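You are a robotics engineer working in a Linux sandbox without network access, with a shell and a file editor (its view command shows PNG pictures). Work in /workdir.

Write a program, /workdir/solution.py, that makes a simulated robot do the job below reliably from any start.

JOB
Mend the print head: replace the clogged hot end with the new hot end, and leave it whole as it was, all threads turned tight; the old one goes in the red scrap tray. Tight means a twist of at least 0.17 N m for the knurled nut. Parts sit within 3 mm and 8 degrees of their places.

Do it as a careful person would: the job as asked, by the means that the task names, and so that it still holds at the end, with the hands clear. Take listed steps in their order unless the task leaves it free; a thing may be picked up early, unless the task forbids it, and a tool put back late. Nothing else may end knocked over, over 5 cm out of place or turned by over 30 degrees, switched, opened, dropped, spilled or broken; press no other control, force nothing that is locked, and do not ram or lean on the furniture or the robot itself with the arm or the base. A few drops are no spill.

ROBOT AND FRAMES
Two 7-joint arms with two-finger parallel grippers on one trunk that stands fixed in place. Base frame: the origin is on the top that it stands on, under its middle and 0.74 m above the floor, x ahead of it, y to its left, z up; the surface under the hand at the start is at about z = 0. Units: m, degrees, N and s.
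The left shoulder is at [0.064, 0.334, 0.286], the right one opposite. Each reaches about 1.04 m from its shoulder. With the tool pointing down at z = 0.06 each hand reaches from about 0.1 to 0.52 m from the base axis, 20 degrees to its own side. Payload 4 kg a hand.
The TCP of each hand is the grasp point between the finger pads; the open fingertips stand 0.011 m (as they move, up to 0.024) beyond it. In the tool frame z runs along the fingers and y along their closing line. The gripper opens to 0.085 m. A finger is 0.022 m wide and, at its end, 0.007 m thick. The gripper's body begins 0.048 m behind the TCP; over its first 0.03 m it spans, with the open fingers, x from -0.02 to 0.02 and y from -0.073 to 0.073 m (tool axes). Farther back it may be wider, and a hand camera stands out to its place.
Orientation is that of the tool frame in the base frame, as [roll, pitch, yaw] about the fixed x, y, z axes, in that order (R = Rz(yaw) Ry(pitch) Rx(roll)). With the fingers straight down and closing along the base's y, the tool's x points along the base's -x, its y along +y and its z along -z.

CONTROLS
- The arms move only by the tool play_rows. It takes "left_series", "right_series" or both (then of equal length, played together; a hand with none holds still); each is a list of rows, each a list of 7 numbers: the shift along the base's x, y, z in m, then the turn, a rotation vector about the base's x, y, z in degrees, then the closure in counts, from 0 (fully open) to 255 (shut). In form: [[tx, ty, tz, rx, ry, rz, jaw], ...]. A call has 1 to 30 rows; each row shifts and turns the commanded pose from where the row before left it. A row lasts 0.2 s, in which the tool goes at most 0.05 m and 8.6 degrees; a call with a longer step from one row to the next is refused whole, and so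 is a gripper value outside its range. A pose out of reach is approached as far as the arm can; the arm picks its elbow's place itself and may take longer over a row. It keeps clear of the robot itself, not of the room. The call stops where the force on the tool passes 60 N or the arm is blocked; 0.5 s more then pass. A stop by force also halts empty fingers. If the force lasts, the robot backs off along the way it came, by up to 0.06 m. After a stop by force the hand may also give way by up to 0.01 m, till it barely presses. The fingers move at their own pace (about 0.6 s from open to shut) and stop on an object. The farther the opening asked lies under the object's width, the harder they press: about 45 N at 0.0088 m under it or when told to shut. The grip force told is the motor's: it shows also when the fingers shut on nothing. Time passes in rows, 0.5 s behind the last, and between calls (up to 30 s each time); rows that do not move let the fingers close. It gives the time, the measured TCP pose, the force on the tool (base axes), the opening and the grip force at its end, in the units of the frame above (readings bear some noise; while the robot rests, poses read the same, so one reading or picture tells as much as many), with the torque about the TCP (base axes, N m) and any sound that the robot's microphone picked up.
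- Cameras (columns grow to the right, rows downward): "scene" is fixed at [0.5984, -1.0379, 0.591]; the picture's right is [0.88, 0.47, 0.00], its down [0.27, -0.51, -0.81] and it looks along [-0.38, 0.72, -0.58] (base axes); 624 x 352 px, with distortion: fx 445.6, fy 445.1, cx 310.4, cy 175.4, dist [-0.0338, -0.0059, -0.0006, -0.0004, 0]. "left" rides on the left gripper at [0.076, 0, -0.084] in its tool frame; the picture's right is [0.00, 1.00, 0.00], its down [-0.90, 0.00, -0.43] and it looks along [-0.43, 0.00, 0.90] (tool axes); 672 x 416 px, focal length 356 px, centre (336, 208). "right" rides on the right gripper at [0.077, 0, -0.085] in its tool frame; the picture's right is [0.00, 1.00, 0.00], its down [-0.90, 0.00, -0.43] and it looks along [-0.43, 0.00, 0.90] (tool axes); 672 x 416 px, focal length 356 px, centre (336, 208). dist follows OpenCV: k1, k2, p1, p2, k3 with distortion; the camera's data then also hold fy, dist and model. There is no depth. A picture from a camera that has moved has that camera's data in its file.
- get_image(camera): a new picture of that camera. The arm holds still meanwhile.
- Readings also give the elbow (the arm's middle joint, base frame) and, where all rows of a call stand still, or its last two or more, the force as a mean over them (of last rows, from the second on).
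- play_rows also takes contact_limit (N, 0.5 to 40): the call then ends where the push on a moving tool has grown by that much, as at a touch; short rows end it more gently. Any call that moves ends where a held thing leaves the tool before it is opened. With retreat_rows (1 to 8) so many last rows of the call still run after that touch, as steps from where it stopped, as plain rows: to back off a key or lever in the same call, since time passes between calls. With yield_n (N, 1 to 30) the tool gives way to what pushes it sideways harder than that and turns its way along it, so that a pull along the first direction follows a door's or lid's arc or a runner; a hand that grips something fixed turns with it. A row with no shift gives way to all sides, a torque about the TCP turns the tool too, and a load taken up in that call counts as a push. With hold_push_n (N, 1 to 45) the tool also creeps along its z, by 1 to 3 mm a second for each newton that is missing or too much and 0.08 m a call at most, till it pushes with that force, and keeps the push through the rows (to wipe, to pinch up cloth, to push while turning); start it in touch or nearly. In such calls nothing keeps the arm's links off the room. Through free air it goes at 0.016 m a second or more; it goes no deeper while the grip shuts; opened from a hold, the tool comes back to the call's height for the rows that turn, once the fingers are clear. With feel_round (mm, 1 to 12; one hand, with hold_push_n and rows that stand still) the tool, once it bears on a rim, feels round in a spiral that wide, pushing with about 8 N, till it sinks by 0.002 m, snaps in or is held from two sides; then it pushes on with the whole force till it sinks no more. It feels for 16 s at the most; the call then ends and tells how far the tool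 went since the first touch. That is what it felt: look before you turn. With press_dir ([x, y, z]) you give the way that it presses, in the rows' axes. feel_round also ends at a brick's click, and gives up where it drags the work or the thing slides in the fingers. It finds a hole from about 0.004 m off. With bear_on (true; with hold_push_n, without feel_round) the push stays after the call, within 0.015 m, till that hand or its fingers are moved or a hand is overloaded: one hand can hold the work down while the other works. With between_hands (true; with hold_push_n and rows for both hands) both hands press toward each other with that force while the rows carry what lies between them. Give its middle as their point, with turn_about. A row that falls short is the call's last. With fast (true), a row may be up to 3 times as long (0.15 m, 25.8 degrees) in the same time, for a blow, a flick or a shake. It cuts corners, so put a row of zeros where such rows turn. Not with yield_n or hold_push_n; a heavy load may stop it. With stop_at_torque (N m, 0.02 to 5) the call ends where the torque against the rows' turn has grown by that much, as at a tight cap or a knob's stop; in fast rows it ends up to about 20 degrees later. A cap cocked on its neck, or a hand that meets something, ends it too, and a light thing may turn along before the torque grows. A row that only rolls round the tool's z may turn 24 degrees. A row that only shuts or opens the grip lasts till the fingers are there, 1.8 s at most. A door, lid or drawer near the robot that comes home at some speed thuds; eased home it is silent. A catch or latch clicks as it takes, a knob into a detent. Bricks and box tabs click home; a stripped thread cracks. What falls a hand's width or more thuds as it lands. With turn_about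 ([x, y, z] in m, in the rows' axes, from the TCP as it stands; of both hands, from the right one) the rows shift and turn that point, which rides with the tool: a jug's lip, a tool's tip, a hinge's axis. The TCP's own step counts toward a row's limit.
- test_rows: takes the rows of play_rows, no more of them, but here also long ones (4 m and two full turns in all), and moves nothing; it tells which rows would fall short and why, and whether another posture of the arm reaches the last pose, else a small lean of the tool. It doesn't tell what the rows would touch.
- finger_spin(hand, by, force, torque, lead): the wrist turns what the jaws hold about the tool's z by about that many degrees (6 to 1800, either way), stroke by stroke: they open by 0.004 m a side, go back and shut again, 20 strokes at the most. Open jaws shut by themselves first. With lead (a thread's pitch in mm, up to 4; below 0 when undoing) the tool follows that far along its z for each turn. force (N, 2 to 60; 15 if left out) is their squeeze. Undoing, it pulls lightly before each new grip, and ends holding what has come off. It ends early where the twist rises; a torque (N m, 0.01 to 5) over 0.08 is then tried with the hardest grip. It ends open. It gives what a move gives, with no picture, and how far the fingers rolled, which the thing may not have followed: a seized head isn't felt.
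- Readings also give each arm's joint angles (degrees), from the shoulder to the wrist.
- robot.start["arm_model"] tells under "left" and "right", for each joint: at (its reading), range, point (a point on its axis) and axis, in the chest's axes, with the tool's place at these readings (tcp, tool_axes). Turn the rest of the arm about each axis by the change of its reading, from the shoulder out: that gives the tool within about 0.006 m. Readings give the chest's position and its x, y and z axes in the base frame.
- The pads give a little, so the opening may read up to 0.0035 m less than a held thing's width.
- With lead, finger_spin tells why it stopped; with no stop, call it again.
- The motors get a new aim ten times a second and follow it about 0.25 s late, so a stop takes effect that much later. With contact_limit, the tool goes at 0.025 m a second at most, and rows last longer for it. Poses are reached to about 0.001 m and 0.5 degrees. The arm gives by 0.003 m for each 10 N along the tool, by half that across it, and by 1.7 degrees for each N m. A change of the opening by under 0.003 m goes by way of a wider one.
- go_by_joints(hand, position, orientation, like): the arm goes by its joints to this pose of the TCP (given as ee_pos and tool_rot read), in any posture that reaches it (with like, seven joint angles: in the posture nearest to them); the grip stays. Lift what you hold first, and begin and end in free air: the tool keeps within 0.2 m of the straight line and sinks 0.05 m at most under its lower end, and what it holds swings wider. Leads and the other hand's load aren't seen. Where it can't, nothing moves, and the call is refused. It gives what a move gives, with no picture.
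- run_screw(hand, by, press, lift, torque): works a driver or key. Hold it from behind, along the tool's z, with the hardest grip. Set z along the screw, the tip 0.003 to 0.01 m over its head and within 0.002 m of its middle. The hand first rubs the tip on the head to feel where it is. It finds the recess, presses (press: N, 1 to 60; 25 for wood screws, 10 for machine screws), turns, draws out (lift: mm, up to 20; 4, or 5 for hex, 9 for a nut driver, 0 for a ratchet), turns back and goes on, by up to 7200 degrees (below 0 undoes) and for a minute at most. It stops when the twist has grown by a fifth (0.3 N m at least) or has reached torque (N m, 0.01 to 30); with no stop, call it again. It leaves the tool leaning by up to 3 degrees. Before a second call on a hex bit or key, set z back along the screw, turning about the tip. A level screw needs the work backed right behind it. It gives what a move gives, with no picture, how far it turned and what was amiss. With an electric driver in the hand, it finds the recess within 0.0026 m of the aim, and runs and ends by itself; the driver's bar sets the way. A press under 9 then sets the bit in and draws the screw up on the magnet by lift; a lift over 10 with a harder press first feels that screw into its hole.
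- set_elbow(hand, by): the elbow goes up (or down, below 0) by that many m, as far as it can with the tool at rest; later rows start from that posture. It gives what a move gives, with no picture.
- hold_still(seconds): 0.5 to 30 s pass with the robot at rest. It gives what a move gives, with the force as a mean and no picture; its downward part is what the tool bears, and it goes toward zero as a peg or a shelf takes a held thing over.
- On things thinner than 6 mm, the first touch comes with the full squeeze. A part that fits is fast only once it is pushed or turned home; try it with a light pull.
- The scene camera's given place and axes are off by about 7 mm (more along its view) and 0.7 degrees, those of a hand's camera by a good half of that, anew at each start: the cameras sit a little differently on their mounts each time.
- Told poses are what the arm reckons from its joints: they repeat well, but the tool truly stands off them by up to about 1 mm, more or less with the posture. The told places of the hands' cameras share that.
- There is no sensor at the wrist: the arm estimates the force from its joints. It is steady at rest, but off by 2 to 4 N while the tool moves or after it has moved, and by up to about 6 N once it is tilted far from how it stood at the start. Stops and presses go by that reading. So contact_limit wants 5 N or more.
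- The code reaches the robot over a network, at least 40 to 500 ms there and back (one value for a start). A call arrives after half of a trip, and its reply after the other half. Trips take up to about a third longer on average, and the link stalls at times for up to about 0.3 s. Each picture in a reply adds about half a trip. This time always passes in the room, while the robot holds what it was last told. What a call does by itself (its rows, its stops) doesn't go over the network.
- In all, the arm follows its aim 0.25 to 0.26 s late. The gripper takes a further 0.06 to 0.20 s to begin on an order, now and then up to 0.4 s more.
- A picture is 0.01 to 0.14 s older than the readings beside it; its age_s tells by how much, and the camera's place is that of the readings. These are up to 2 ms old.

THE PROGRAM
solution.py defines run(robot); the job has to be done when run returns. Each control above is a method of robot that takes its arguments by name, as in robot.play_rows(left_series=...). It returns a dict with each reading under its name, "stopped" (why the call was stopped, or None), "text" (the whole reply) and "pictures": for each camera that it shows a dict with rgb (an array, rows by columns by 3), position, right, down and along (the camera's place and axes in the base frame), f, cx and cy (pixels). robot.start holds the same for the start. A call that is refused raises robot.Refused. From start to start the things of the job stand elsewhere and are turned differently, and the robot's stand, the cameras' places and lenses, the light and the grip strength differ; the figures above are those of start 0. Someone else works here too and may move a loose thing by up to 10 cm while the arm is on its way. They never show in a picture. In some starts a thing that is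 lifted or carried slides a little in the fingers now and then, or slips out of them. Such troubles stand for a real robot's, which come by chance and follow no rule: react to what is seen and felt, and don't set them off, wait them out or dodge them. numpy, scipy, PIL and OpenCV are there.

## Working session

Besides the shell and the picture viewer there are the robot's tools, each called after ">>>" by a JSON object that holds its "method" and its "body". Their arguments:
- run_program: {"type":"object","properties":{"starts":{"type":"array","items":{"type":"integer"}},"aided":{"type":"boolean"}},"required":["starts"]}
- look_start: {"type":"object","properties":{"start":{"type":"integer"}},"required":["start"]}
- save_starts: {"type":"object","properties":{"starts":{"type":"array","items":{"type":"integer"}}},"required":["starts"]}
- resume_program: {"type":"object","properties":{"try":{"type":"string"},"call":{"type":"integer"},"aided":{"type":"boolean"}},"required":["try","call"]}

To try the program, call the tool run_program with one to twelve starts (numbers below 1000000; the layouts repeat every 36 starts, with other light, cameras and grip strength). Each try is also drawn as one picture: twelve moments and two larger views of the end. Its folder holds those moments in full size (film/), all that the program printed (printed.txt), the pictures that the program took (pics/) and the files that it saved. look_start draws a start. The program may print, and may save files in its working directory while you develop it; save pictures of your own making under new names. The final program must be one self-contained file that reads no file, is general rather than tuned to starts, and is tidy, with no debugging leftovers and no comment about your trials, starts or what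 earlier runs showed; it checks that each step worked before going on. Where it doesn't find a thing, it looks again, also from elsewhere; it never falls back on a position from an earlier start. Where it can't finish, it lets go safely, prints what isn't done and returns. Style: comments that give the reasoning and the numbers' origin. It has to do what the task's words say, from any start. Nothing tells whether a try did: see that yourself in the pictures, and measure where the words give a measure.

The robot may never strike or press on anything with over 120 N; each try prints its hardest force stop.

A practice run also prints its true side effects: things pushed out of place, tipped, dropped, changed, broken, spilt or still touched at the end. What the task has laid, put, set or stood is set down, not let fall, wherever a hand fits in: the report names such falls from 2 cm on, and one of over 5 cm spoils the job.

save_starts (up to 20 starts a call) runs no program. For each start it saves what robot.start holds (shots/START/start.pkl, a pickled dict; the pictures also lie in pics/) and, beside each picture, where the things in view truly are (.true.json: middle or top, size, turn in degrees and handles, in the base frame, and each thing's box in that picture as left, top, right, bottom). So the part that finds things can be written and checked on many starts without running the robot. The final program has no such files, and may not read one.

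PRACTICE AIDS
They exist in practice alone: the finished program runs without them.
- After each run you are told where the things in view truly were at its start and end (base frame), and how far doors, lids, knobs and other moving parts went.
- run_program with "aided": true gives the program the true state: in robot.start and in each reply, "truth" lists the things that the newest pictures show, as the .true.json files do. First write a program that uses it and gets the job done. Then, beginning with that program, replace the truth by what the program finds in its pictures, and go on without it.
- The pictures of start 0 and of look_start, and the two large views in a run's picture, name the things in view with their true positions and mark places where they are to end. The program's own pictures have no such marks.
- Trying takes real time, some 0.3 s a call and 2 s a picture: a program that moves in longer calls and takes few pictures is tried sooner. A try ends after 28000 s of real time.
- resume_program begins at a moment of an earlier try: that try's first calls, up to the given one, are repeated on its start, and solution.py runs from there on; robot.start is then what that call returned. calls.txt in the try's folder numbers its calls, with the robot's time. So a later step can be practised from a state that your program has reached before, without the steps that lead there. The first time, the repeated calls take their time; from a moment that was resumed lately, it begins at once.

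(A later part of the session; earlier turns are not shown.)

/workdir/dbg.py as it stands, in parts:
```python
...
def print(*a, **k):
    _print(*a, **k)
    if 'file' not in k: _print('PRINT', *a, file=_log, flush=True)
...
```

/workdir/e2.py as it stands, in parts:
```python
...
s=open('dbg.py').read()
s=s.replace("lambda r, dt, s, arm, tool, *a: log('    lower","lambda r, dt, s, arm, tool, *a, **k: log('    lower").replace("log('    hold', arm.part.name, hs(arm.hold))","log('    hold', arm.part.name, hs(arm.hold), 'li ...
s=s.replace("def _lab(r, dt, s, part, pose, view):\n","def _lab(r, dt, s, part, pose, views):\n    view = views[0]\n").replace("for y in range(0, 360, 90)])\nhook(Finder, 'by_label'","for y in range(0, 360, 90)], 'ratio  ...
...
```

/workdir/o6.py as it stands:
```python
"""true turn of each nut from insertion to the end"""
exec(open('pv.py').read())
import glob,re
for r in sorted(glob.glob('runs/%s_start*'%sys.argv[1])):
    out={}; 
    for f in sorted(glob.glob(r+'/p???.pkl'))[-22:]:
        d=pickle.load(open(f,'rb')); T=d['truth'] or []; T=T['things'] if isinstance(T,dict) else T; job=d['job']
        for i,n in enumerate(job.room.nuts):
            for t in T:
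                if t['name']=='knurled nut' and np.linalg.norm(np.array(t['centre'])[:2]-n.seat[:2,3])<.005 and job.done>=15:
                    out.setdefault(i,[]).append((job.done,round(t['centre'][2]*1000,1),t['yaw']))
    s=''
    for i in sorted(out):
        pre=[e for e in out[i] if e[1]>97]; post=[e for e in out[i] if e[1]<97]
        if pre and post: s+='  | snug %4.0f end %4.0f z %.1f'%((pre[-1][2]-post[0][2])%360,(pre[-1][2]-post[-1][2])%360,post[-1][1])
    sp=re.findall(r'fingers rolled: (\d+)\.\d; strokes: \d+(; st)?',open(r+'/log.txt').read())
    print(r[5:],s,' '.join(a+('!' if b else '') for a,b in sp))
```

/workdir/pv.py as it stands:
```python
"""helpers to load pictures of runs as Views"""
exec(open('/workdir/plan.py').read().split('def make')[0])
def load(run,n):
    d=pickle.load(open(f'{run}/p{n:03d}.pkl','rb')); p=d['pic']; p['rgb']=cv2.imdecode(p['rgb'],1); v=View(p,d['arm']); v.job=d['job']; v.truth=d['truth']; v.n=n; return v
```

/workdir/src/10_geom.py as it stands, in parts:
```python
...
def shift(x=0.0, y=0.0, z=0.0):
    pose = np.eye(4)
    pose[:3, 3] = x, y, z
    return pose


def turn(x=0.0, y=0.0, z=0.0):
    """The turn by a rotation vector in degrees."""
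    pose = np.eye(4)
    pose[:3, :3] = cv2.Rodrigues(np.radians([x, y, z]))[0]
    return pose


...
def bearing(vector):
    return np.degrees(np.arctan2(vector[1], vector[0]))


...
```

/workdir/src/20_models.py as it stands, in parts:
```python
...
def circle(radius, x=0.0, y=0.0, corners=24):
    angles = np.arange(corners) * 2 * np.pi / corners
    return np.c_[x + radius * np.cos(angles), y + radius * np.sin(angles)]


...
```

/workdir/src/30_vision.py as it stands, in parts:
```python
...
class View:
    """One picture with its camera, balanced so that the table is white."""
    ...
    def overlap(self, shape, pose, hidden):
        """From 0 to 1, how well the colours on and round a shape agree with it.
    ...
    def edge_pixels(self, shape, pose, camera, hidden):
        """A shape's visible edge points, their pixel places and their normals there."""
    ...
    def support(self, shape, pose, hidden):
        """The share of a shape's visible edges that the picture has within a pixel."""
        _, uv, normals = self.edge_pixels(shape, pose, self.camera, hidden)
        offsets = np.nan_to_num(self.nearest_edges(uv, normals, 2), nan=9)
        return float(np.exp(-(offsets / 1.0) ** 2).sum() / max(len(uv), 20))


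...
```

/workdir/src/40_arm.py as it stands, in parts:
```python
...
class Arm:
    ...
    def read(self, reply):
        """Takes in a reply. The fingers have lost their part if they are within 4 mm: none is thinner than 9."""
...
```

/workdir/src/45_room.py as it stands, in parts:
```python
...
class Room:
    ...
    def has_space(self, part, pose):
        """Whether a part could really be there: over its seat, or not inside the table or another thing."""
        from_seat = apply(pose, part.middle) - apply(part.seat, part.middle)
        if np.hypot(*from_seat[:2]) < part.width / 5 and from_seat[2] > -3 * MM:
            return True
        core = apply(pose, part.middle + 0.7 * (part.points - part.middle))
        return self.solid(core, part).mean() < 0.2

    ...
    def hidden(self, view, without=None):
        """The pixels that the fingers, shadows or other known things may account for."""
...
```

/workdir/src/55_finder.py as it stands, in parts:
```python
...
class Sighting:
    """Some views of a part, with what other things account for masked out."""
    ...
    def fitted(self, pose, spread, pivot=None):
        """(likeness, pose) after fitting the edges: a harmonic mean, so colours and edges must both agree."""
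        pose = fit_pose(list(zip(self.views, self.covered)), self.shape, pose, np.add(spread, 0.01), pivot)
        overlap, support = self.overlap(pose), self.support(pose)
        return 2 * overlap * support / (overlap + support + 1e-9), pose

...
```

>>> {"method": "run_program", "body": {"starts": [393,366,367,369,370,371,373,374,375,377,378,379], "aided": true}}

```text
start 393: the program ran to its end; ended at 4347 s after 1928 calls; force stops 0; side effects: none; picture: runs/032_start393/film.png
truly, at the start (base frame, m): hot end middle [0.299, -0.389, 0.008], turned -113.0 degrees; hot end clamp middle [0.262, -0.279, 0.047], turned -45.0 degrees; head fan middle [0.262, -0.279, 0.065], turned -45.0 degrees; fan guard middle [0.262, -0.279, 0.077], turned -45.0 degrees; knurled nut middle [0.29, -0.279, 0.089], turned -45.0 degrees; knurled nut middle [0.233, -0.279, 0.089], turned -45.0 degrees; clogged hot end middle [0.256, -0.284, 0.044], turned -45.0 degrees; red scrap tray top [0.495, -0.512, 0.004], turned -45.0 degrees; print head leaflet middle [0.401, -0.16, 0.133], turned -46.0 degrees; scrap tray middle [0.495, -0.512, 0.011], turned -45.0 degrees
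truly, at the end (base frame, m): hot end middle [0.299, -0.389, 0.008], turned -113.0 degrees; hot end clamp middle [0.19, -0.351, 0.011], turned 119.0 degrees; head fan middle [0.027, -0.19, 0.008], turned -60.0 degrees; fan guard middle [0.136, -0.01, 0.005], turned 30.0 degrees; knurled nut middle [0.172, -0.134, 0.007], turned 164.0 degrees; knurled nut middle [0.082, -0.117, 0.007], turned -112.0 degrees; clogged hot end middle [0.239, -0.17, 0.008], turned -157.0 degrees; red scrap tray top [0.495, -0.512, 0.004], turned -45.0 degrees; print head leaflet middle [0.401, -0.16, 0.133], turned -46.0 degrees
Trouble: the clogged hot end slipped out of the left hand.
Trouble: the clogged hot end lay where no hand could take it.
Trouble: the clogged hot end is not where it was.
Trouble: the clogged hot end is not where it was.
Trouble: the clogged hot end was missed by the fingers.
Trouble: the clogged hot end is not where it was.
Trouble: the clogged hot end is not where it was.
Trouble: the clogged hot end is not where it was.
Trouble: the clogged hot end is not where it was.
Trouble: the clogged hot end is not where it was.
Trouble: the clogged hot end is not where it was.
Trouble: the clogged hot end is not where it was.
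Given up: a step failed twelve times. Not done: scrap the clogged hot end; fit the new hot end; fit the clamp; fit the fan; fit the fan guard; screw on the first nut; screw on the second nut; tighten the first nut; tighten the second nut; look the head over; see that the clogged hot end is still in the tray.

start 366: the program ran to its end; ended at 1638 s after 579 calls; force stops 0; side effects: none; picture: runs/032_start366/film.png
truly, at the start (base frame, m): hot end middle [0.391, -0.263, 0.008], turned -132.0 degrees; hot end clamp middle [0.262, -0.279, 0.047], turned -45.0 degrees; head fan middle [0.262, -0.279, 0.065], turned -45.0 degrees; fan guard middle [0.262, -0.279, 0.077], turned -45.0 degrees; knurled nut middle [0.29, -0.279, 0.089], turned -45.0 degrees; knurled nut middle [0.233, -0.279, 0.089], turned -45.0 degrees; clogged hot end middle [0.256, -0.284, 0.044], turned -45.0 degrees; red scrap tray top [0.228, -0.441, 0.004], turned -100.0 degrees; print head leaflet middle [0.52, -0.137, 0.133], turned -36.0 degrees; scrap tray middle [0.228, -0.441, 0.011], turned -100.0 degrees
truly, at the end (base frame, m): hot end middle [0.259, -0.282, 0.044], turned -45.0 degrees; hot end clamp middle [0.262, -0.279, 0.047], turned -45.0 degrees; head fan middle [0.262, -0.279, 0.065], turned -45.0 degrees; fan guard middle [0.262, -0.279, 0.077], turned -45.0 degrees; knurled nut middle [0.29, -0.279, 0.089], turned -146.0 degrees; knurled nut middle [0.233, -0.279, 0.089], turned -123.0 degrees; clogged hot end middle [0.23, -0.442, 0.012], turned -100.0 degrees; red scrap tray top [0.228, -0.441, 0.004], turned -100.0 degrees; print head leaflet middle [0.52, -0.137, 0.133], turned -36.0 degrees; scrap tray middle [0.228, -0.441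, 0.011], turned -100.0 degrees
The print head is mended and the clogged hot end is in the scrap tray.

start 367: the program ran to its end; ended at 1710 s after 590 calls; force stops 0; side effects: none; picture: runs/032_start367/film.png
truly, at the start (base frame, m): hot end middle [0.291, -0.446, 0.008], turned -62.0 degrees; hot end clamp middle [0.262, -0.279, 0.047], turned -45.0 degrees; head fan middle [0.262, -0.279, 0.065], turned -45.0 degrees; fan guard middle [0.262, -0.279, 0.077], turned -45.0 degrees; knurled nut middle [0.29, -0.279, 0.089], turned -45.0 degrees; knurled nut middle [0.233, -0.279, 0.089], turned -45.0 degrees; clogged hot end middle [0.256, -0.284, 0.044], turned -45.0 degrees; red scrap tray top [0.444, -0.539, 0.004], turned -7.0 degrees; print head leaflet middle [0.444, -0.141, 0.133], turned -61.0 degrees; scrap tray middle [0.444, -0.539, 0.011], turned -7.0 degrees
truly, at the end (base frame, m): hot end middle [0.258, -0.282, 0.044], turned -45.0 degrees; hot end clamp middle [0.262, -0.279, 0.047], turned -45.0 degrees; head fan middle [0.262, -0.279, 0.065], turned -45.0 degrees; fan guard middle [0.263, -0.279, 0.077], turned -45.0 degrees; knurled nut middle [0.29, -0.279, 0.089], turned 35.0 degrees; knurled nut middle [0.233, -0.279, 0.089], turned -126.0 degrees; clogged hot end middle [0.447, -0.536, 0.012], turned -7.0 degrees; red scrap tray top [0.444, -0.539, 0.004], turned -7.0 degrees; print head leaflet middle [0.444, -0.141, 0.133], turned -61.0 degrees
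The print head is mended and the clogged hot end is in the scrap tray.

start 369: the program ran to its end; ended at 1575 s after 599 calls; force stops 0; side effects: none; picture: runs/032_start369/film.png
truly, at the start (base frame, m): hot end middle [0.36, -0.257, 0.008], turned 28.0 degrees; hot end clamp middle [0.262, -0.279, 0.047], turned -45.0 degrees; head fan middle [0.262, -0.279, 0.065], turned -45.0 degrees; fan guard middle [0.262, -0.279, 0.077], turned -45.0 degrees; knurled nut middle [0.29, -0.279, 0.089], turned -45.0 degrees; knurled nut middle [0.233, -0.279, 0.089], turned -45.0 degrees; clogged hot end middle [0.256, -0.284, 0.044], turned -45.0 degrees; red scrap tray top [0.495, -0.512, 0.004], turned -45.0 degrees; print head leaflet middle [0.483, -0.058, 0.133], turned -55.0 degrees; scrap tray middle [0.495, -0.512, 0.011], turned -45.0 degrees
truly, at the end (base frame, m): hot end middle [0.258, -0.282, 0.044], turned -45.0 degrees; hot end clamp middle [0.262, -0.279, 0.047], turned -45.0 degrees; head fan middle [0.262, -0.279, 0.065], turned -45.0 degrees; fan guard middle [0.261, -0.279, 0.077], turned -45.0 degrees; knurled nut middle [0.29, -0.279, 0.089], turned -138.0 degrees; knurled nut middle [0.233, -0.279, 0.089], turned -117.0 degrees; clogged hot end middle [0.497, -0.513, 0.012], turned -30.0 degrees; red scrap tray top [0.495, -0.512, 0.004], turned -45.0 degrees; print head leaflet middle [0.483, -0.058, 0.133], turned -55.0 degrees
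The print head is mended and the clogged hot end is in the scrap tray.

start 370: the program ran to its end; ended at 2046 s after 741 calls; force stops 0; side effects: none; picture: runs/032_start370/film.png
truly, at the start (base frame, m): hot end middle [0.267, -0.178, 0.008], turned 160.0 degrees; hot end clamp middle [0.262, -0.279, 0.047], turned -45.0 degrees; head fan middle [0.262, -0.279, 0.065], turned -45.0 degrees; fan guard middle [0.262, -0.279, 0.077], turned -45.0 degrees; knurled nut middle [0.29, -0.279, 0.089], turned -45.0 degrees; knurled nut middle [0.233, -0.279, 0.089], turned -45.0 degrees; clogged hot end middle [0.256, -0.284, 0.044], turned -45.0 degrees; red scrap tray top [0.392, -0.277, 0.004], turned -134.0 degrees; print head leaflet middle [0.529, -0.143, 0.133], turned -46.0 degrees; scrap tray middle [0.392, -0.277, 0.011], turned -134.0 degrees
truly, at the end (base frame, m): hot end middle [0.258, -0.282, 0.044], turned -45.0 degrees; hot end clamp middle [0.261, -0.279, 0.047], turned -45.0 degrees; head fan middle [0.261, -0.279, 0.065], turned -45.0 degrees; fan guard middle [0.261, -0.279, 0.077], turned -45.0 degrees; knurled nut middle [0.29, -0.279, 0.089], turned -142.0 degrees; knurled nut middle [0.233, -0.279, 0.089], turned -127.0 degrees; clogged hot end middle [0.391, -0.278, 0.012], turned -133.0 degrees; red scrap tray top [0.383, -0.264, 0.004], turned -135.0 degrees; print head leaflet middle [0.529, -0.143, 0.133], turned -46.0 degrees
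Trouble: the clogged hot end slipped out of the left hand.
Trouble: the clogged hot end lay where no hand could take it.
The print head is mended and the clogged hot end is in the scrap tray.

start 371: the program ran to its end; ended at 1858 s after 722 calls; force stops 0; side effects: none; picture: runs/032_start371/film.png
truly, at the start (base frame, m): hot end middle [0.361, -0.243, 0.008], turned 57.0 degrees; hot end clamp middle [0.262, -0.279, 0.047], turned -45.0 degrees; head fan middle [0.262, -0.279, 0.065], turned -45.0 degrees; fan guard middle [0.262, -0.279, 0.077], turned -45.0 degrees; knurled nut middle [0.29, -0.279, 0.089], turned -45.0 degrees; knurled nut middle [0.233, -0.279, 0.089], turned -45.0 degrees; clogged hot end middle [0.256, -0.284, 0.044], turned -45.0 degrees; red scrap tray top [0.495, -0.512, 0.004], turned -45.0 degrees; print head leaflet middle [0.372, -0.013, 0.133], turned -34.0 degrees; scrap tray middle [0.495, -0.512, 0.011], turned -45.0 degrees
truly, at the end (base frame, m): hot end middle [0.259, -0.282, 0.044], turned -45.0 degrees; hot end clamp middle [0.262, -0.279, 0.047], turned -45.0 degrees; head fan middle [0.262, -0.28, 0.065], turned -45.0 degrees; fan guard middle [0.262, -0.28, 0.077], turned -45.0 degrees; knurled nut middle [0.29, -0.279, 0.089], turned -20.0 degrees; knurled nut middle [0.233, -0.279, 0.089], turned -120.0 degrees; clogged hot end middle [0.496, -0.514, 0.012], turned -46.0 degrees; red scrap tray top [0.495, -0.512, 0.004], turned -45.0 degrees; print head leaflet middle [0.372, -0.013, 0.133], turned -34.0 degrees
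Trouble: the second nut slipped out of the left hand.
Trouble: the second nut slipped out of the left hand.
The print head is mended and the clogged hot end is in the scrap tray.

start 373: the program ran to its end; ended at 1850 s after 700 calls; force stops 0; side effects: none; picture: runs/032_start373/film.png
truly, at the start (base frame, m): hot end middle [0.337, -0.516, 0.008], turned 12.0 degrees; hot end clamp middle [0.262, -0.279, 0.047], turned -45.0 degrees; head fan middle [0.262, -0.279, 0.065], turned -45.0 degrees; fan guard middle [0.262, -0.279, 0.077], turned -45.0 degrees; knurled nut middle [0.29, -0.279, 0.089], turned -45.0 degrees; knurled nut middle [0.233, -0.279, 0.089], turned -45.0 degrees; clogged hot end middle [0.256, -0.284, 0.044], turned -45.0 degrees; red scrap tray top [0.453, -0.375, 0.004], turned -99.0 degrees; print head leaflet middle [0.532, -0.133, 0.133], turned -40.0 degrees; scrap tray middle [0.453, -0.375, 0.011], turned -99.0 degrees
truly, at the end (base frame, m): hot end middle [0.259, -0.282, 0.044], turned -45.0 degrees; hot end clamp middle [0.262, -0.28, 0.047], turned -45.0 degrees; head fan middle [0.262, -0.279, 0.065], turned -45.0 degrees; fan guard middle [0.262, -0.279, 0.077], turned -45.0 degrees; knurled nut middle [0.29, -0.279, 0.089], turned 33.0 degrees; knurled nut middle [0.233, -0.279, 0.089], turned -122.0 degrees; clogged hot end middle [0.456, -0.375, 0.012], turned -85.0 degrees; red scrap tray top [0.453, -0.375, 0.004], turned -99.0 degrees; print head leaflet middle [0.532, -0.133, 0.133], turned -40.0 degrees
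Trouble: the new hot end was missed by the fingers.
The print head is mended and the clogged hot end is in the scrap tray.

start 374: the program ran to its end; ended at 1764 s after 611 calls; force stops 0; side effects: none; picture: runs/032_start374/film.png
truly, at the start (base frame, m): hot end middle [0.437, -0.451, 0.008], turned -172.0 degrees; hot end clamp middle [0.262, -0.279, 0.047], turned -45.0 degrees; head fan middle [0.262, -0.279, 0.065], turned -45.0 degrees; fan guard middle [0.262, -0.279, 0.077], turned -45.0 degrees; knurled nut middle [0.29, -0.279, 0.089], turned -45.0 degrees; knurled nut middle [0.233, -0.279, 0.089], turned -45.0 degrees; clogged hot end middle [0.256, -0.284, 0.044], turned -45.0 degrees; red scrap tray top [0.301, -0.519, 0.004], turned 77.0 degrees; scrap tray middle [0.301, -0.519, 0.011], turned 77.0 degrees; print head leaflet middle [0.338, -0.081, 0.133], turned -44.0 degrees
truly, at the end (base frame, m): hot end middle [0.259, -0.282, 0.044], turned -45.0 degrees; hot end clamp middle [0.261, -0.279, 0.047], turned -45.0 degrees; head fan middle [0.262, -0.279, 0.065], turned -45.0 degrees; fan guard middle [0.261, -0.278, 0.077], turned -45.0 degrees; knurled nut middle [0.29, -0.279, 0.089], turned -146.0 degrees; knurled nut middle [0.233, -0.279, 0.089], turned 126.0 degrees; clogged hot end middle [0.302, -0.517, 0.012], turned -102.0 degrees; red scrap tray top [0.301, -0.519, 0.004], turned 77.0 degrees; print head leaflet middle [0.338, -0.081, 0.133], turned -44.0 degrees; scrap tray middle [0.301, -0.519, 0.011], turned 77.0 degrees
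The print head is mended and the clogged hot end is in the scrap tray.

start 375: the program ran to its end; ended at 1532 s after 536 calls; force stops 0; side effects: none; picture: runs/032_start375/film.png
truly, at the start (base frame, m): hot end middle [0.339, -0.262, 0.008], turned -39.0 degrees; hot end clamp middle [0.262, -0.279, 0.047], turned -45.0 degrees; head fan middle [0.262, -0.279, 0.065], turned -45.0 degrees; fan guard middle [0.262, -0.279, 0.077], turned -45.0 degrees; knurled nut middle [0.29, -0.279, 0.089], turned -45.0 degrees; knurled nut middle [0.233, -0.279, 0.089], turned -45.0 degrees; clogged hot end middle [0.256, -0.284, 0.044], turned -45.0 degrees; red scrap tray top [0.269, -0.442, 0.004], turned -46.0 degrees; print head leaflet middle [0.476, -0.108, 0.133], turned -43.0 degrees; scrap tray middle [0.269, -0.442, 0.011], turned -46.0 degrees
truly, at the end (base frame, m): hot end middle [0.259, -0.281, 0.044], turned -45.0 degrees; hot end clamp middle [0.261, -0.279, 0.047], turned -45.0 degrees; head fan middle [0.261, -0.279, 0.065], turned -45.0 degrees; fan guard middle [0.262, -0.279, 0.077], turned -45.0 degrees; knurled nut middle [0.29, -0.279, 0.089], turned 36.0 degrees; knurled nut middle [0.233, -0.279, 0.089], turned -126.0 degrees; clogged hot end middle [0.271, -0.442, 0.012], turned 104.0 degrees; red scrap tray top [0.269, -0.442, 0.004], turned -46.0 degrees; print head leaflet middle [0.476, -0.108, 0.133], turned -43.0 degrees; scrap tray middle [0.269, -0.442, 0.011], turned -46.0 degrees
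The print head is mended and the clogged hot end is in the scrap tray.

start 377: the program ran to its end; ended at 1963 s after 752 calls; force stops 0; side effects: none; picture: runs/032_start377/film.png
truly, at the start (base frame, m): hot end middle [0.234, -0.439, 0.008], turned -69.0 degrees; head fan middle [0.262, -0.279, 0.065], turned -45.0 degrees; fan guard middle [0.262, -0.279, 0.077], turned -45.0 degrees; knurled nut middle [0.233, -0.279, 0.089], turned -45.0 degrees; clogged hot end middle [0.256, -0.284, 0.044], turned -45.0 degrees; red scrap tray top [0.417, -0.551, 0.004], turned 134.0 degrees; scrap tray middle [0.417, -0.551, 0.011], turned 134.0 degrees; print head leaflet middle [0.489, -0.15, 0.133], turned -43.0 degrees
truly, at the end (base frame, m): hot end middle [0.259, -0.282, 0.044], turned -45.0 degrees; hot end clamp middle [0.262, -0.28, 0.047], turned -45.0 degrees; head fan middle [0.262, -0.278, 0.065], turned -45.0 degrees; fan guard middle [0.262, -0.279, 0.077], turned -45.0 degrees; knurled nut middle [0.29, -0.279, 0.089], turned 29.0 degrees; knurled nut middle [0.233, -0.279, 0.089], turned -121.0 degrees; clogged hot end middle [0.417, -0.553, 0.012], turned -31.0 degrees; red scrap tray top [0.417, -0.551, 0.004], turned 134.0 degrees; print head leaflet middle [0.489, -0.15, 0.133], turned -43.0 degrees
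Trouble: the clamp slipped out of the left hand.
Trouble: the fan guard slipped out of the left hand.
The print head is mended and the clogged hot end is in the scrap tray.

start 378: the program ran to its end; ended at 1827 s after 576 calls; force stops 0; side effects: none; picture: runs/032_start378/film.png
truly, at the start (base frame, m): hot end middle [0.223, -0.392, 0.008], turned -12.0 degrees; hot end clamp middle [0.262, -0.279, 0.047], turned -45.0 degrees; head fan middle [0.262, -0.279, 0.065], turned -45.0 degrees; fan guard middle [0.262, -0.279, 0.077], turned -45.0 degrees; knurled nut middle [0.29, -0.279, 0.089], turned -45.0 degrees; knurled nut middle [0.233, -0.279, 0.089], turned -45.0 degrees; clogged hot end middle [0.256, -0.284, 0.044], turned -45.0 degrees; red scrap tray top [0.495, -0.512, 0.004], turned -45.0 degrees; print head leaflet middle [0.486, -0.115, 0.133], turned -54.0 degrees; scrap tray middle [0.495, -0.512, 0.011], turned -45.0 degrees
truly, at the end (base frame, m): hot end middle [0.258, -0.282, 0.044], turned -45.0 degrees; hot end clamp middle [0.261, -0.279, 0.047], turned -45.0 degrees; head fan middle [0.262, -0.28, 0.065], turned -45.0 degrees; fan guard middle [0.262, -0.279, 0.077], turned -45.0 degrees; knurled nut middle [0.29, -0.279, 0.089], turned 29.0 degrees; knurled nut middle [0.233, -0.279, 0.089], turned -121.0 degrees; clogged hot end middle [0.498, -0.514, 0.012], turned -30.0 degrees; red scrap tray top [0.495, -0.512, 0.004], turned -45.0 degrees; print head leaflet middle [0.486, -0.115, 0.133], turned -54.0 degrees
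The print head is mended and the clogged hot end is in the scrap tray.

start 379: the program ran to its end; ended at 1769 s after 733 calls; force stops 0; side effects: none; picture: runs/032_start379/film.png
truly, at the start (base frame, m): hot end middle [0.439, -0.352, 0.008], turned -100.0 degrees; hot end clamp middle [0.262, -0.279, 0.047], turned -45.0 degrees; head fan middle [0.262, -0.279, 0.065], turned -45.0 degrees; fan guard middle [0.262, -0.279, 0.077], turned -45.0 degrees; knurled nut middle [0.29, -0.279, 0.089], turned -45.0 degrees; knurled nut middle [0.233, -0.279, 0.089], turned -45.0 degrees; clogged hot end middle [0.256, -0.284, 0.044], turned -45.0 degrees; red scrap tray top [0.495, -0.512, 0.004], turned -45.0 degrees; print head leaflet middle [0.519, -0.131, 0.133], turned -37.0 degrees; scrap tray middle [0.495, -0.512, 0.011], turned -45.0 degrees
truly, at the end (base frame, m): hot end middle [0.259, -0.282, 0.044], turned -45.0 degrees; hot end clamp middle [0.262, -0.279, 0.047], turned -45.0 degrees; head fan middle [0.262, -0.279, 0.065], turned -45.0 degrees; fan guard middle [0.261, -0.279, 0.077], turned -45.0 degrees; knurled nut middle [0.29, -0.279, 0.089], turned -142.0 degrees; knurled nut middle [0.233, -0.279, 0.089], turned -125.0 degrees; clogged hot end middle [0.498, -0.512, 0.012], turned -30.0 degrees; red scrap tray top [0.495, -0.512, 0.004], turned -45.0 degrees; print head leaflet middle [0.519, -0.131, 0.133], turned -37.0 degrees
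Trouble: the new hot end was missed by the fingers.
Trouble: the second nut did not go in.
The print head is mended and the clogged hot end is in the scrap tray.
```

```bash
cd /workdir; cat lg.sh; grep -n -A75 "slipped out" runs/032_start393/log.txt | grep -v "tracked\|elbow" | cut -c1-230 | head -70
```

```text
# usage: lg.sh run pattern before after [max]
grep -v "^      tracked p[0-9]* like 0.[6-9]" /workdir/runs/$1/log.txt | sed 's/play_rows stopped: stopped//; s/(left hand)//; s/(right hand)//; s/; the commanded pose is now the measured one//; s/ T \[.*//; s/ cpu [0-9.]*$//; s/^ *//; s/row \([0-9]*\)\(, [0-9]*\)* (row/(row/' | grep -m${5:-1} -B$3 -A$4 -E "$2" | cut -c1-210
90:PRINT Trouble: the clogged hot end slipped out of the left hand.
93-    examine p33 clogged hot end False 0.45 [207, -111, 11]  TRUE [212, -143, 8] y-156.0 t0 cpu 20.2
96-    examine p36 clogged hot end False 0.46 [210, -152, 11]  TRUE [212, -143, 8] y-156.0 t0 cpu 18.8
103-    examine p42 clogged hot end False 0.45 [164, -145, 58]  TRUE [212, -143, 8] y-156.0 t0 cpu 16.9
110-    examine p52 clogged hot end False 0.45 [205, -110, 11]  TRUE [212, -143, 8] y-156.0 t0 cpu 17.9
111-    examine p55 clogged hot end False 0.44 [220, -160, 11]  TRUE [212, -143, 8] y-156.0 t0 cpu 18.1
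114-    examine p61 clogged hot end False 0.46 [164, -145, 58]  TRUE [212, -143, 8] y-156.0 t0 cpu 19.1
123-    examine p68 clogged hot end True 0.53 [214, -143, 11] y179 t70 TRUE [212, -143, 8] y-156.0 t0 cpu 25.6
124-    no grip clogged hot end [223.6, -147.0, 6.9] y179.2 t69.6
126-    check clogged hot end [223.2, -146.5, 6.9] y-179.4 t69.6 | seat [-120.7, 66.3, -28.6] y-134.4 t69.6
127-    DRAG clogged hot end [223.2, -146.5, 6.9] y-179.4 t69.6 [ 0.028 -0.028]
128-    shut #442 0.0 33.5
129-      #447 t1234 play_rows stopped in row 5 (left hand): touch [0.2109, -0.1448, 0.0399] w 0.0 F [-0.7, 0.4, 1.0] T [-0.12, -0.15, -0.02]
130-    lower short 5.8 off [ 0.2 -0.9]
131-PRINT Trouble: the clogged hot end lay where no hand could take it.
136-    examine p79 clogged hot end False 0.47 [232, -142, 11]  TRUE [239, -170, 8] y-157.0 t0 cpu 15.6
137-    examine p82 clogged hot end False 0.48 [240, -182, 11]  TRUE [239, -170, 8] y-157.0 t0 cpu 15.0
138-    examine p88 clogged hot end False 0.47 [216, -150, 10]  TRUE [239, -170, 8] y-157.0 t0 cpu 15.4
143-    examine p98 clogged hot end True 0.50 [241, -175, 37] y-157 t90 TRUE [239, -170, 8] y-157.0 t0 cpu 15.8
144-    grip clogged hot end right [-17.29   0.3    0.09  38.29  32.16 -49.98] to [491.0, -518.6, 4.0] y134.9 t0.0 cpu 0.4
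152-PRINT Trouble: the clogged hot end is not where it was.
153-    examine p111 clogged hot end True 0.50 [241, -175, 37] y-158 t90 TRUE [239, -170, 8] y-157.0 t0 cpu 15.7
154-    grip clogged hot end right [-17.66   0.29   0.09  38.41  32.02 -50.18] to [491.0, -518.6, 4.0] y134.9 t0.0 cpu 0.5
162-PRINT Trouble: the clogged hot end is not where it was.
165-    examine p124 clogged hot end False 0.48 [232, -140, 11]  TRUE [239, -170, 8] y-157.0 t0 cpu 14.7
```

```bash
cd /workdir && for r in 373 379; do echo == $r; grep -B7 -A8 "missed by" runs/032_start$r/log.txt | grep -v "elbow" | cut -c1-220; done; echo; grep -B50 "did not go in" runs/032_start379/log.txt | grep -v elbow | cut -c1-200 | head -32; python3 o6.py 032
```

```text
== 373
    lower short 3.6 off [0.  0.3]
    grip new hot end left [-60.3    0.65   0.03  -0.    -0.     0.3 ] to [261.7, -278.8, 35.9] y-45.0 t0.0 cpu 0.2
      tracked p32 like 0.89 (ov 0.94 sup 0.84) moved [-0.3 -0.  -0. ] 0.2 deg
    check new hot end [384.1, -238.6, -0.0] y29.8 t0.0 | seat [58.2, 115.0, -35.9] y74.8 t0.0
    shut #327 0.0 37.5
PRINT Trouble: the new hot end was missed by the fingers.
    examine p39 new hot end True 0.80 [336, -280, 8] y31 t0 TRUE [335, -280, 8] y31.0 t0 cpu 16.1
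    grip new hot end left [-65.45   0.68   0.03  -0.3    0.15   5.97] to [366.1, -244.9, 0.0] y120.0 t0.0 cpu 0.4
== 379
    hold new hot end [0.1, -0.02, 30.96] lean 0.5 roll -0.0 like 0.82
      #296 t804 play_rows stopped in row 6 (right hand): touch [0.4103, -0.2579, 0.0312] w 0.022 F [-0.7, -0.1, 0.5] T [0.21, -0.11, -0.04]
    lower short 0.2 off [-0.3 -0.3]
    grip new hot end left [-59.2    0.68   0.03   0.     0.   -90.8 ] to [262.3, -278.3, 35.7] y-44.9 t0.0 cpu 0.3
      tracked p32 like 0.91 (ov 0.96 sup 0.86) moved [ 0.4  0.4 -0. ] 0.4 deg
    check new hot end [410.6, -257.5, -0.0] y-59.6 t0.0 | seat [90.4, 119.4, -35.7] y-14.7 t0.0
    shut #321 0.0 29.6
PRINT Trouble: the new hot end was missed by the fingers.
    examine p39 new hot end True 0.79 [468, -307, 8] y-60 t0 TRUE [468, -307, 8] y-60.0 t0 cpu 18.0
    grip new hot end right [ 3.55  0.41  0.03  0.   -0.   26.29] to [408.5, -256.3, 0.0] y-30.0 t0.0 cpu 0.7
      tracked p40 like 0.84 (ov 0.86 sup 0.82) moved [-0.2 -0.2 -0. ] 0.2 deg
    check new hot end [471.3, -304.7, -0.0] y-60.0 t0.0 | seat [166.6, 128.9, -35.7] y-15.1 t0.0

      tracked p55 like 0.94 (ov 0.96 sup 0.93) moved [-0.4 -0.  -0. ] 0.0 deg
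    check fan guard [225.7, -98.4, -0.0] y-60.0 t0.0 | seat [-152.9, 101.5, -72.7] y-15.1 t0.0
    shut #531 0.0499 36.5
    lift fan guard w 0.0499 [-0.0, -0.0, 23.11] lean 0.0 roll -0.0
    hold fan guard [-0.08, 0.01, 22.64] lean 0.4 roll -0.0 like 0.92
    place [262.3, -278.3, 72.7] y-44.9 t0.0 1 cpu 0.0
    hold fan guard [-0.03, -0.01, 22.59] lean 0.5 roll 0.0 like 0.91
    homed False [-0.2  0.   0.1]
      #543 t1147 play_rows stopped in row 10 (left hand): touch [0.2617, -0.279, 0.096] w 0.0499 F [-3.3, 0.9, 1.1] T [-0.18, -0.45, -0.09]
    lower short 0.7 off [-0.4 -0.6]
      tracked p58 like 0.90 (ov 0.94 sup 0.86) moved [-0.5 -0.5 -0. ] 0.1 deg
    check fan guard [261.7, -278.8, 72.7] y-45.1 t0.0 | seat [-0.0, -0.7, -0.0] y-0.1 t0.0
STEP 15 screw_on first nut call 550 t 1154 cpu 75
    grip first nut left [-62.21   0.63   0.03  -0.     0.   -27.79] to [234.0, -278.3, 81.7] y-44.9 t0.0 cpu 0.4
      tracked p59 like 0.89 (ov 0.98 sup 0.82) moved [ 0.2 -0.  -0. ] 0.0 deg
    check first nut [352.3, -224.6, -0.0] y-60.0 t0.0 | seat [45.8, 121.6, -81.7] y-15.1 t0.0
    shut #572 0.0235 36.6
    lift first nut w 0.0235 [-0.0, -0.0, 26.73] lean 0.0 roll -0.0
    hold first nut [0.0, 0.04, 26.77] lean -0.6 roll -0.0 like 0.77
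    place [234.0, -278.3, 81.7] y-44.9 t0.0 1 cpu 0.0
    hold first nut [-0.15, 0.06, 27.03] lean -0.6 roll -0.0 like 0.73
    homed False [-0.2 -0.6  0.1]
      #584 t1192 play_rows stopped in row 9 (left hand): touch [0.2334, -0.2774, 0.1132] w 0.0235 F [-1.5, 0.6, 1.3] T [-0.11, -0.11, 0.0]
    lower short -0.5 off [-0.6  0.8]
      #585 t1254 finger_spin fingers rolled: 900.0; strokes: 6 [0.2339, -0.2781, 0.1106] w 0.0365 F [-3.0, 1.5, 0.4] T [-0.2, -0.44, 0.08]
      #586 t1324 finger_spin fingers rolled: 900.0; strokes: 6 [0.2344, -0.278, 0.109] w 0.0339 F [-2.9, 1.8, 1.0] T [-0.26, -0.47, 0.01]
      #587 t1371 finger_spin fingers rolled: 361.0; strokes: 5; stopped: the twist at the wrist rose to the torque asked for [0.2339, -0.2781, 0.1087] w 0.0345 F [-1.3, 0.8, 1.7] T [-0.09, -0.28, -0.0
      tracked p62 like 0.83 (ov 0.91 sup 0.77) moved [-0.  -0.1 -0.4] 0.0 deg
    check first nut [234.0, -278.4, 81.3] y-44.9 t0.0 | seat [0.0, -0.1, -0.4] y-0.0 t0.0
STEP 16 screw_on second nut call 595 t 1379 cpu 76
    grip second nut left [-67.89   0.54   0.03  -0.     0.   -82.11] to [290.6, -278.2, 81.7] y-44.9 t0.0 cpu 0.3
      tracked p63 like 0.87 (ov 0.95 sup 0.80) moved [ 0.1  0.  -0. ] 0.0 deg
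032_start366   | snug   23 end   42 z 89.0  | snug   34 end   53 z 89.0 870 900 412! 830 900 456! 11! 2! 1! 1!
032_start367   | snug   24 end   43 z 89.0  | snug   25 end   48 z 89.0 840 900 464! 830 900 439! 11! 2! 55! 1!
032_start369   | snug   24 end   49 z 89.0  | snug   27 end   44 z 89.0 930 900 335! 920 900 335! 17! 2! 30! 2!
032_start370   | snug   38 end   46 z 89.0  | snug   26 end   48 z 89.0 930 900 337! 830 900 425! 21! 2! 55! 2!
032_start371   | snug   25 end   52 z 89.0  | snug   25 end   55 z 89.0 930 900 335! 830 900 438! 17! 2! 43! 1!
032_start373   | snug   22 end   55 z 89.0  | snug   28 end   51 z 89.0 840 900 438! 830 900 438! 11! 1! 55! 1!
032_start374   | snug  147 end  167 z 89.0  | snug   29 end   52 z 89.0 840 900 553! 1010 900 258! 45! 2! 55! 1!
032_start375   | snug   27 end   44 z 89.0  | snug   24 end   48 z 89.0 930 900 361! 830 900 438! 12! 1! 55! 1!
032_start377   | snug   28 end   54 z 89.0  | snug   29 end   52 z 89.0 920 910 335! 920 900 336! 11! 1! 17! 1!
032_start378   | snug   25 end   54 z 89.0  | snug   26 end   52 z 89.0 930 900 335! 830 900 438! 11! 1! 1! 1!
032_start379   | snug   28 end   43 z 89.0  | snug   26 end   44 z 89.0 900 900 361! 980 900 310! 21! 1! 1! 30 1!
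032_start393  
```

```bash
cd /workdir && cat pv.py; cat o10.py; cat > o14.py <<'EOF'
exec(open('pv.py').read())
PAL=np.array([[0,0,0],[255,0,255],[230,230,230],[40,40,40],[0,220,255],[200,200,0],[255,0,0],[0,0,255],[30,90,160]],np.uint8)
ims=[]
for a in sys.argv[1:]:
    r,n=a.split(':'); d=pickle.load(open(f'runs/{r}/p{int(n):03d}.pkl','rb')); p=d['pic']; p['rgb']=cv2.imdecode(p['rgb'],1); v=View(p,d['arm']); room=d['job'].room
    c=PAL[v.colours]; c[v.dim]=(130,130,130); h=room.hidden(v,room.old); c2=c.copy(); c2[h]=(c2[h]*.5+[0,110,0]).astype(np.uint8)
    ims.append(np.hstack([p['rgb'][...,::-1],c2]))
cv2.imwrite('v/m1.png',np.vstack(ims))
EOF
python3 o14.py 032_start393:34 032_start393:35 032_start393:36; grep -B14 "slipped out" runs/032_start393/log.txt | cut -c1-200
```

```text
"""helpers to load pictures of runs as Views"""
exec(open('/workdir/plan.py').read().split('def make')[0])
def load(run,n):
    d=pickle.load(open(f'{run}/p{n:03d}.pkl','rb')); p=d['pic']; p['rgb']=cv2.imdecode(p['rgb'],1); v=View(p,d['arm']); v.job=d['job']; v.truth=d['truth']; v.n=n; return v
"""replays logged examine calls, then plans the first leg"""
exec(open('pv.py').read())
names={'first nut':0,'second nut':1,'fan guard':2,'fan':3,'clamp':4,'clogged hot end':5,'new hot end':6}
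import re,resource
bf=best_first; B=[0]
def best_first(e):
    r=bf(e)
    if r: B[0]=r[0][0]
    return r
for a in sys.argv[1:]:
    w=a.split(':'); r='runs/'+w[0].replace('_','_start'); n=int(w[1])
    m=re.search(r'examine p%d (.*) (True|False) (\S+) (\[[^\]]*\]).*(TRUE.*|unseen) cpu'%n,open(r+'/log.txt').read())
    vs=[load(r,n-i) for i in (2,1,0)]; job=vs[-1].job; p=job.room.parts[names[m[1]]]; pt=np.array(eval(m[4]))*MM
    p.__dict__.update({k:x for k,x in Room(job.arms).parts[names[m[1]]].__dict__.items() if k not in p.__dict__})
    it=itertools.cycle(vs); job.mover.look_at=lambda *a:next(it); job.finder.by_label=lambda p,pose,v:pose
    t0=time.time(); ok=job.finder.examine(p,pt); s=''; like=B[0]
    if ok and len(w)==2:
        s='%s t%.0f'%((apply(p.pose,p.middle)*1000).round().astype(int).tolist(),tilt(p.pose)); h=job.handler
        leg=h.first_leg(p,p.pose,h.stages(p,job.tray_goal() if p is job.room.old else job.seat_goal(p)))
        s+=' '+m[5]+(' no grip' if leg is None else ' %s lean %.0f to %s t%.0f'%(leg[0].name,180-tilt(p.pose@leg[1]),(leg[3][:2,3]*1000).round(),tilt(leg[3])))
        for _ in range(3):
          if leg and tilt(leg[3])>60:
            p.pose=leg[3]; leg=h.first_leg(p,p.pose,h.stages(p,job.seat_goal(p))); s+=' then '+('none' if leg is None else 't%.0f'%tilt(leg[3]))
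    if ok and not s: s="%s t%.0f "%((apply(p.pose,p.middle)*1000).round().astype(int).tolist(),tilt(p.pose))+m[5]
    print(a,m[1],m[3],'->',ok,'%.2f'%like,s,'%.0fs'%(time.time()-t0),resource.getrusage(0).ru_maxrss//1000,'MB',flush=True)
      elbow after -2 [0.2603, -0.2801, 0.1257]
    hold clamp [2.8, 0.02, 30.29] lean 9.6 roll -0.0 like 0.87
      #204 t726 play_rows stopped in row 10 (left hand): touch [0.1918, -0.3506, 0.031] w 0.052 F [-0.6, 0.3, 0.9] T [-0.07, -0.1, 0.18]
    lower short 0.3 off [ 0.2 -0.8]
STEP 9 find_old call 206 t 729 cpu 31
STEP 10 scrap_old call 211 t 735 cpu 31
    grip clogged hot end left [-71.67   0.64   0.07   0.     0.   -63.36] to [135.6, -91.0, 0.0] y0.0 t0.0 cpu 0.6
      tracked p22 like 0.78 (ov 0.72 sup 0.84) moved [-0.2  0.2  0. ] 0.1 deg
    check clogged hot end [261.4, -278.5, 35.5] y-44.9 t0.0 | seat [-0.2, 0.0, 0.0] y0.1 t0.0
    shut #227 0.022 42.2
    lift clogged hot end w 0.022 [0.0, -0.0, 31.35] lean 0.0 roll -0.0
    hold clogged hot end [0.09, 0.05, 30.29] lean 0.3 roll -0.0 like 0.75
    place [135.6, -91.0, 0.0] y0.0 t0.0 963 cpu 0.0
      #232 t773 play_rows stopped in row 17 (left hand): the held thing left the tool; the commanded pose is now the measured one [0.1645, -0.1447, 0.0804] w 0.0 F [0.7, -0.3, -0.5] T [0.06, -0.03, 0.
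PRINT Trouble: the clogged hot end slipped out of the left hand.
```

View /workdir/v/m1.png

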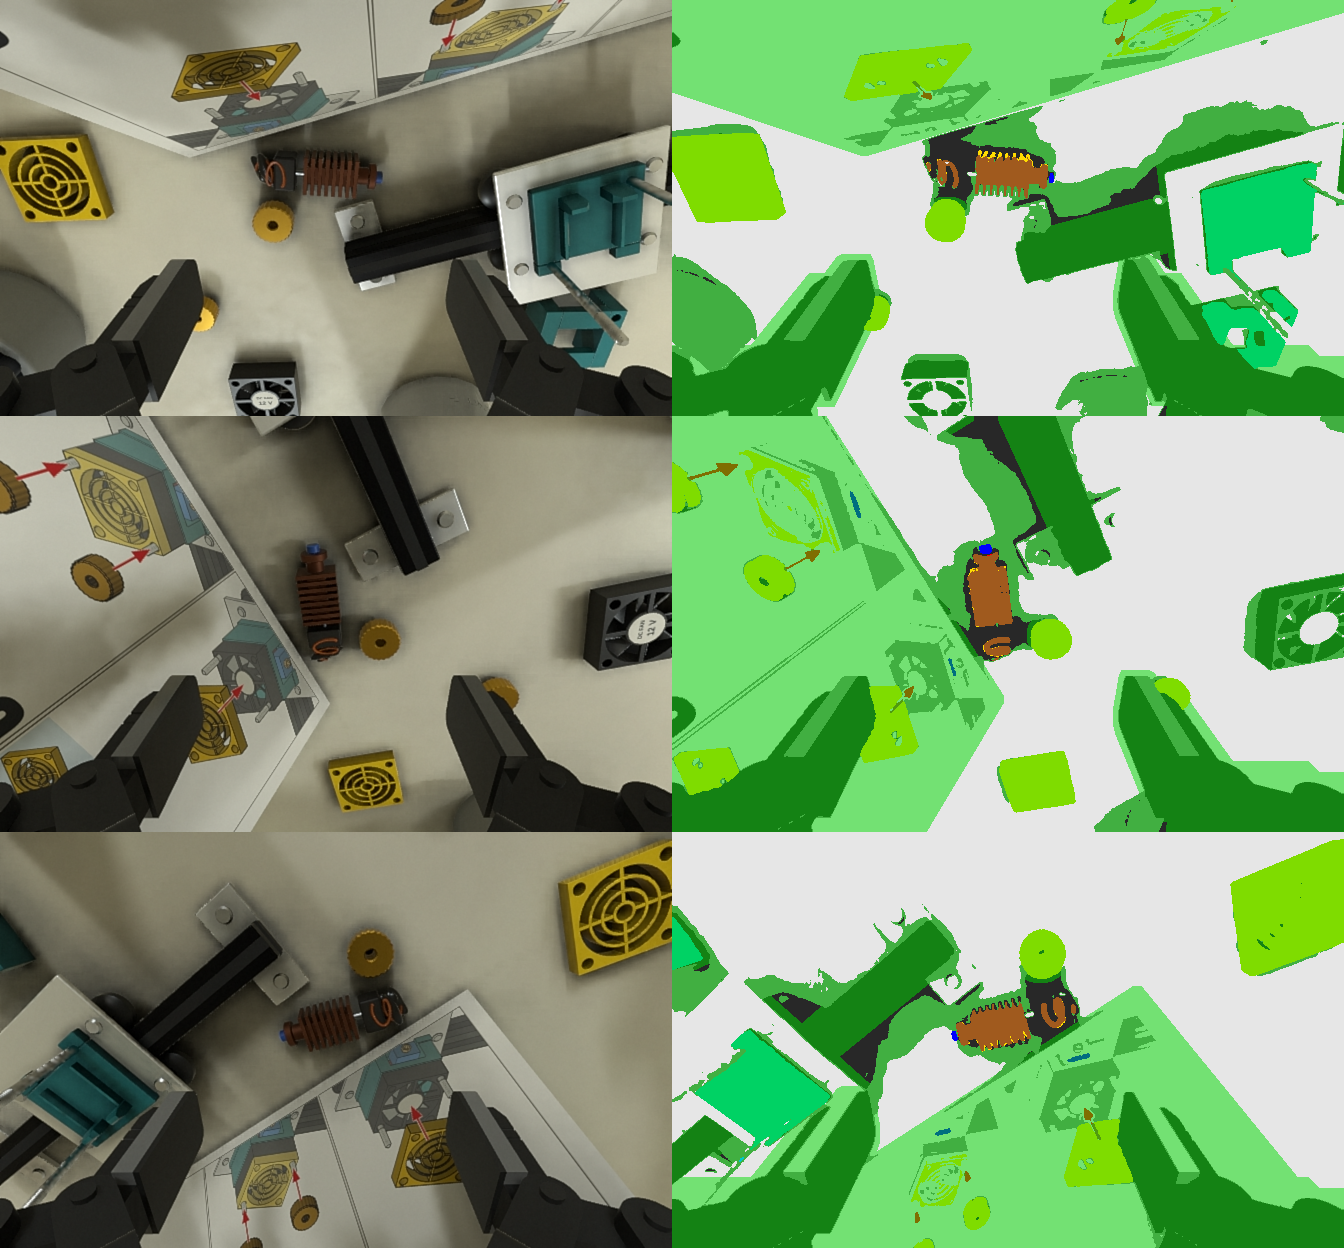

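```bash
cd /workdir && cat > o15.py <<'EOF'
exec(open('pv.py').read())
r='runs/032_start393'; ims=[]
for n,c,yaw in ((36,(.212,-.143),-156),(82,(.239,-.170),-157)):
    vs=[load(r,n-i) for i in (2,1,0)]; job=vs[-1].job; p=job.room.old; s=Sighting(job.room,p,vs)
    T=shift(*c)@turn(z=yaw)@shift(y=.0078)
    l,P=s.fitted(T,[3,3,0,0,0,5]); print(vs[0].arm.name,'true',s.overlap(T),s.support(T),'fit',l,s.overlap(P),s.support(P),(P-T)[:3,3]*1000,'space',job.room.has_space(p,P))
    print([round(v.overlap(p.shape,P,h),2) for v,h in zip(vs,s.hidden)],[round(v.support(p.shape,P,h),2) for v,h in zip(vs,s.covered)])
    print('leaflet',job.room.leaflet[:3,3],bearing(job.room.leaflet[:,0]), 'true', (shift(.401,-.16)@turn(z=-46)@shift(y=-.0965))[:3,3])
    row=[]
    for v,h in zip(vs,s.covered):
        im=cv2.resize((v.image[...,::-1]*200).clip(0,255).astype(np.uint8),None,fx=3,fy=3); _,uv,_=v.edge_pixels(p.shape,P,v.camera,h)
        for u in uv: cv2.circle(im,tuple(((u+.5)*3).astype(int)),1,(0,255,0),-1)
        m=(uv.mean(0)*3).astype(int).clip(260); row.append(cv2.resize(im[m[1]-250:m[1]+250,m[0]-250:m[0]+250],(500,500)))
    ims.append(np.hstack(row))
cv2.imwrite('v/m1.png',np.vstack(ims))
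EOF
python3 o15.py
```

```text
left true 0.5812863791023213 0.5706789395487959 fit 0.669399115728883 0.5968331149998842 0.762053444156345 [ 0.01907098 -0.4898471   0.00069162] space True
[0.57, 0.63, 0.6] [0.74, 0.82, 0.74]
leaflet [ 0.33335675 -0.22541785  0.        ] -46.00000000000002 true [ 0.33158371 -0.22703453  0.        ]
left true 0.5483688721809078 0.27657436948199865 fit 0.672265981745541 0.592026394207161 0.77766601367431 [-5.85688570e-02 -1.11720127e+00 -1.62216018e-04] space True
[0.57, 0.61, 0.6] [0.72, 0.85, 0.75]
leaflet [ 0.33335675 -0.22541785  0.        ] -46.00000000000002 true [ 0.33158371 -0.22703453  0.        ]
```

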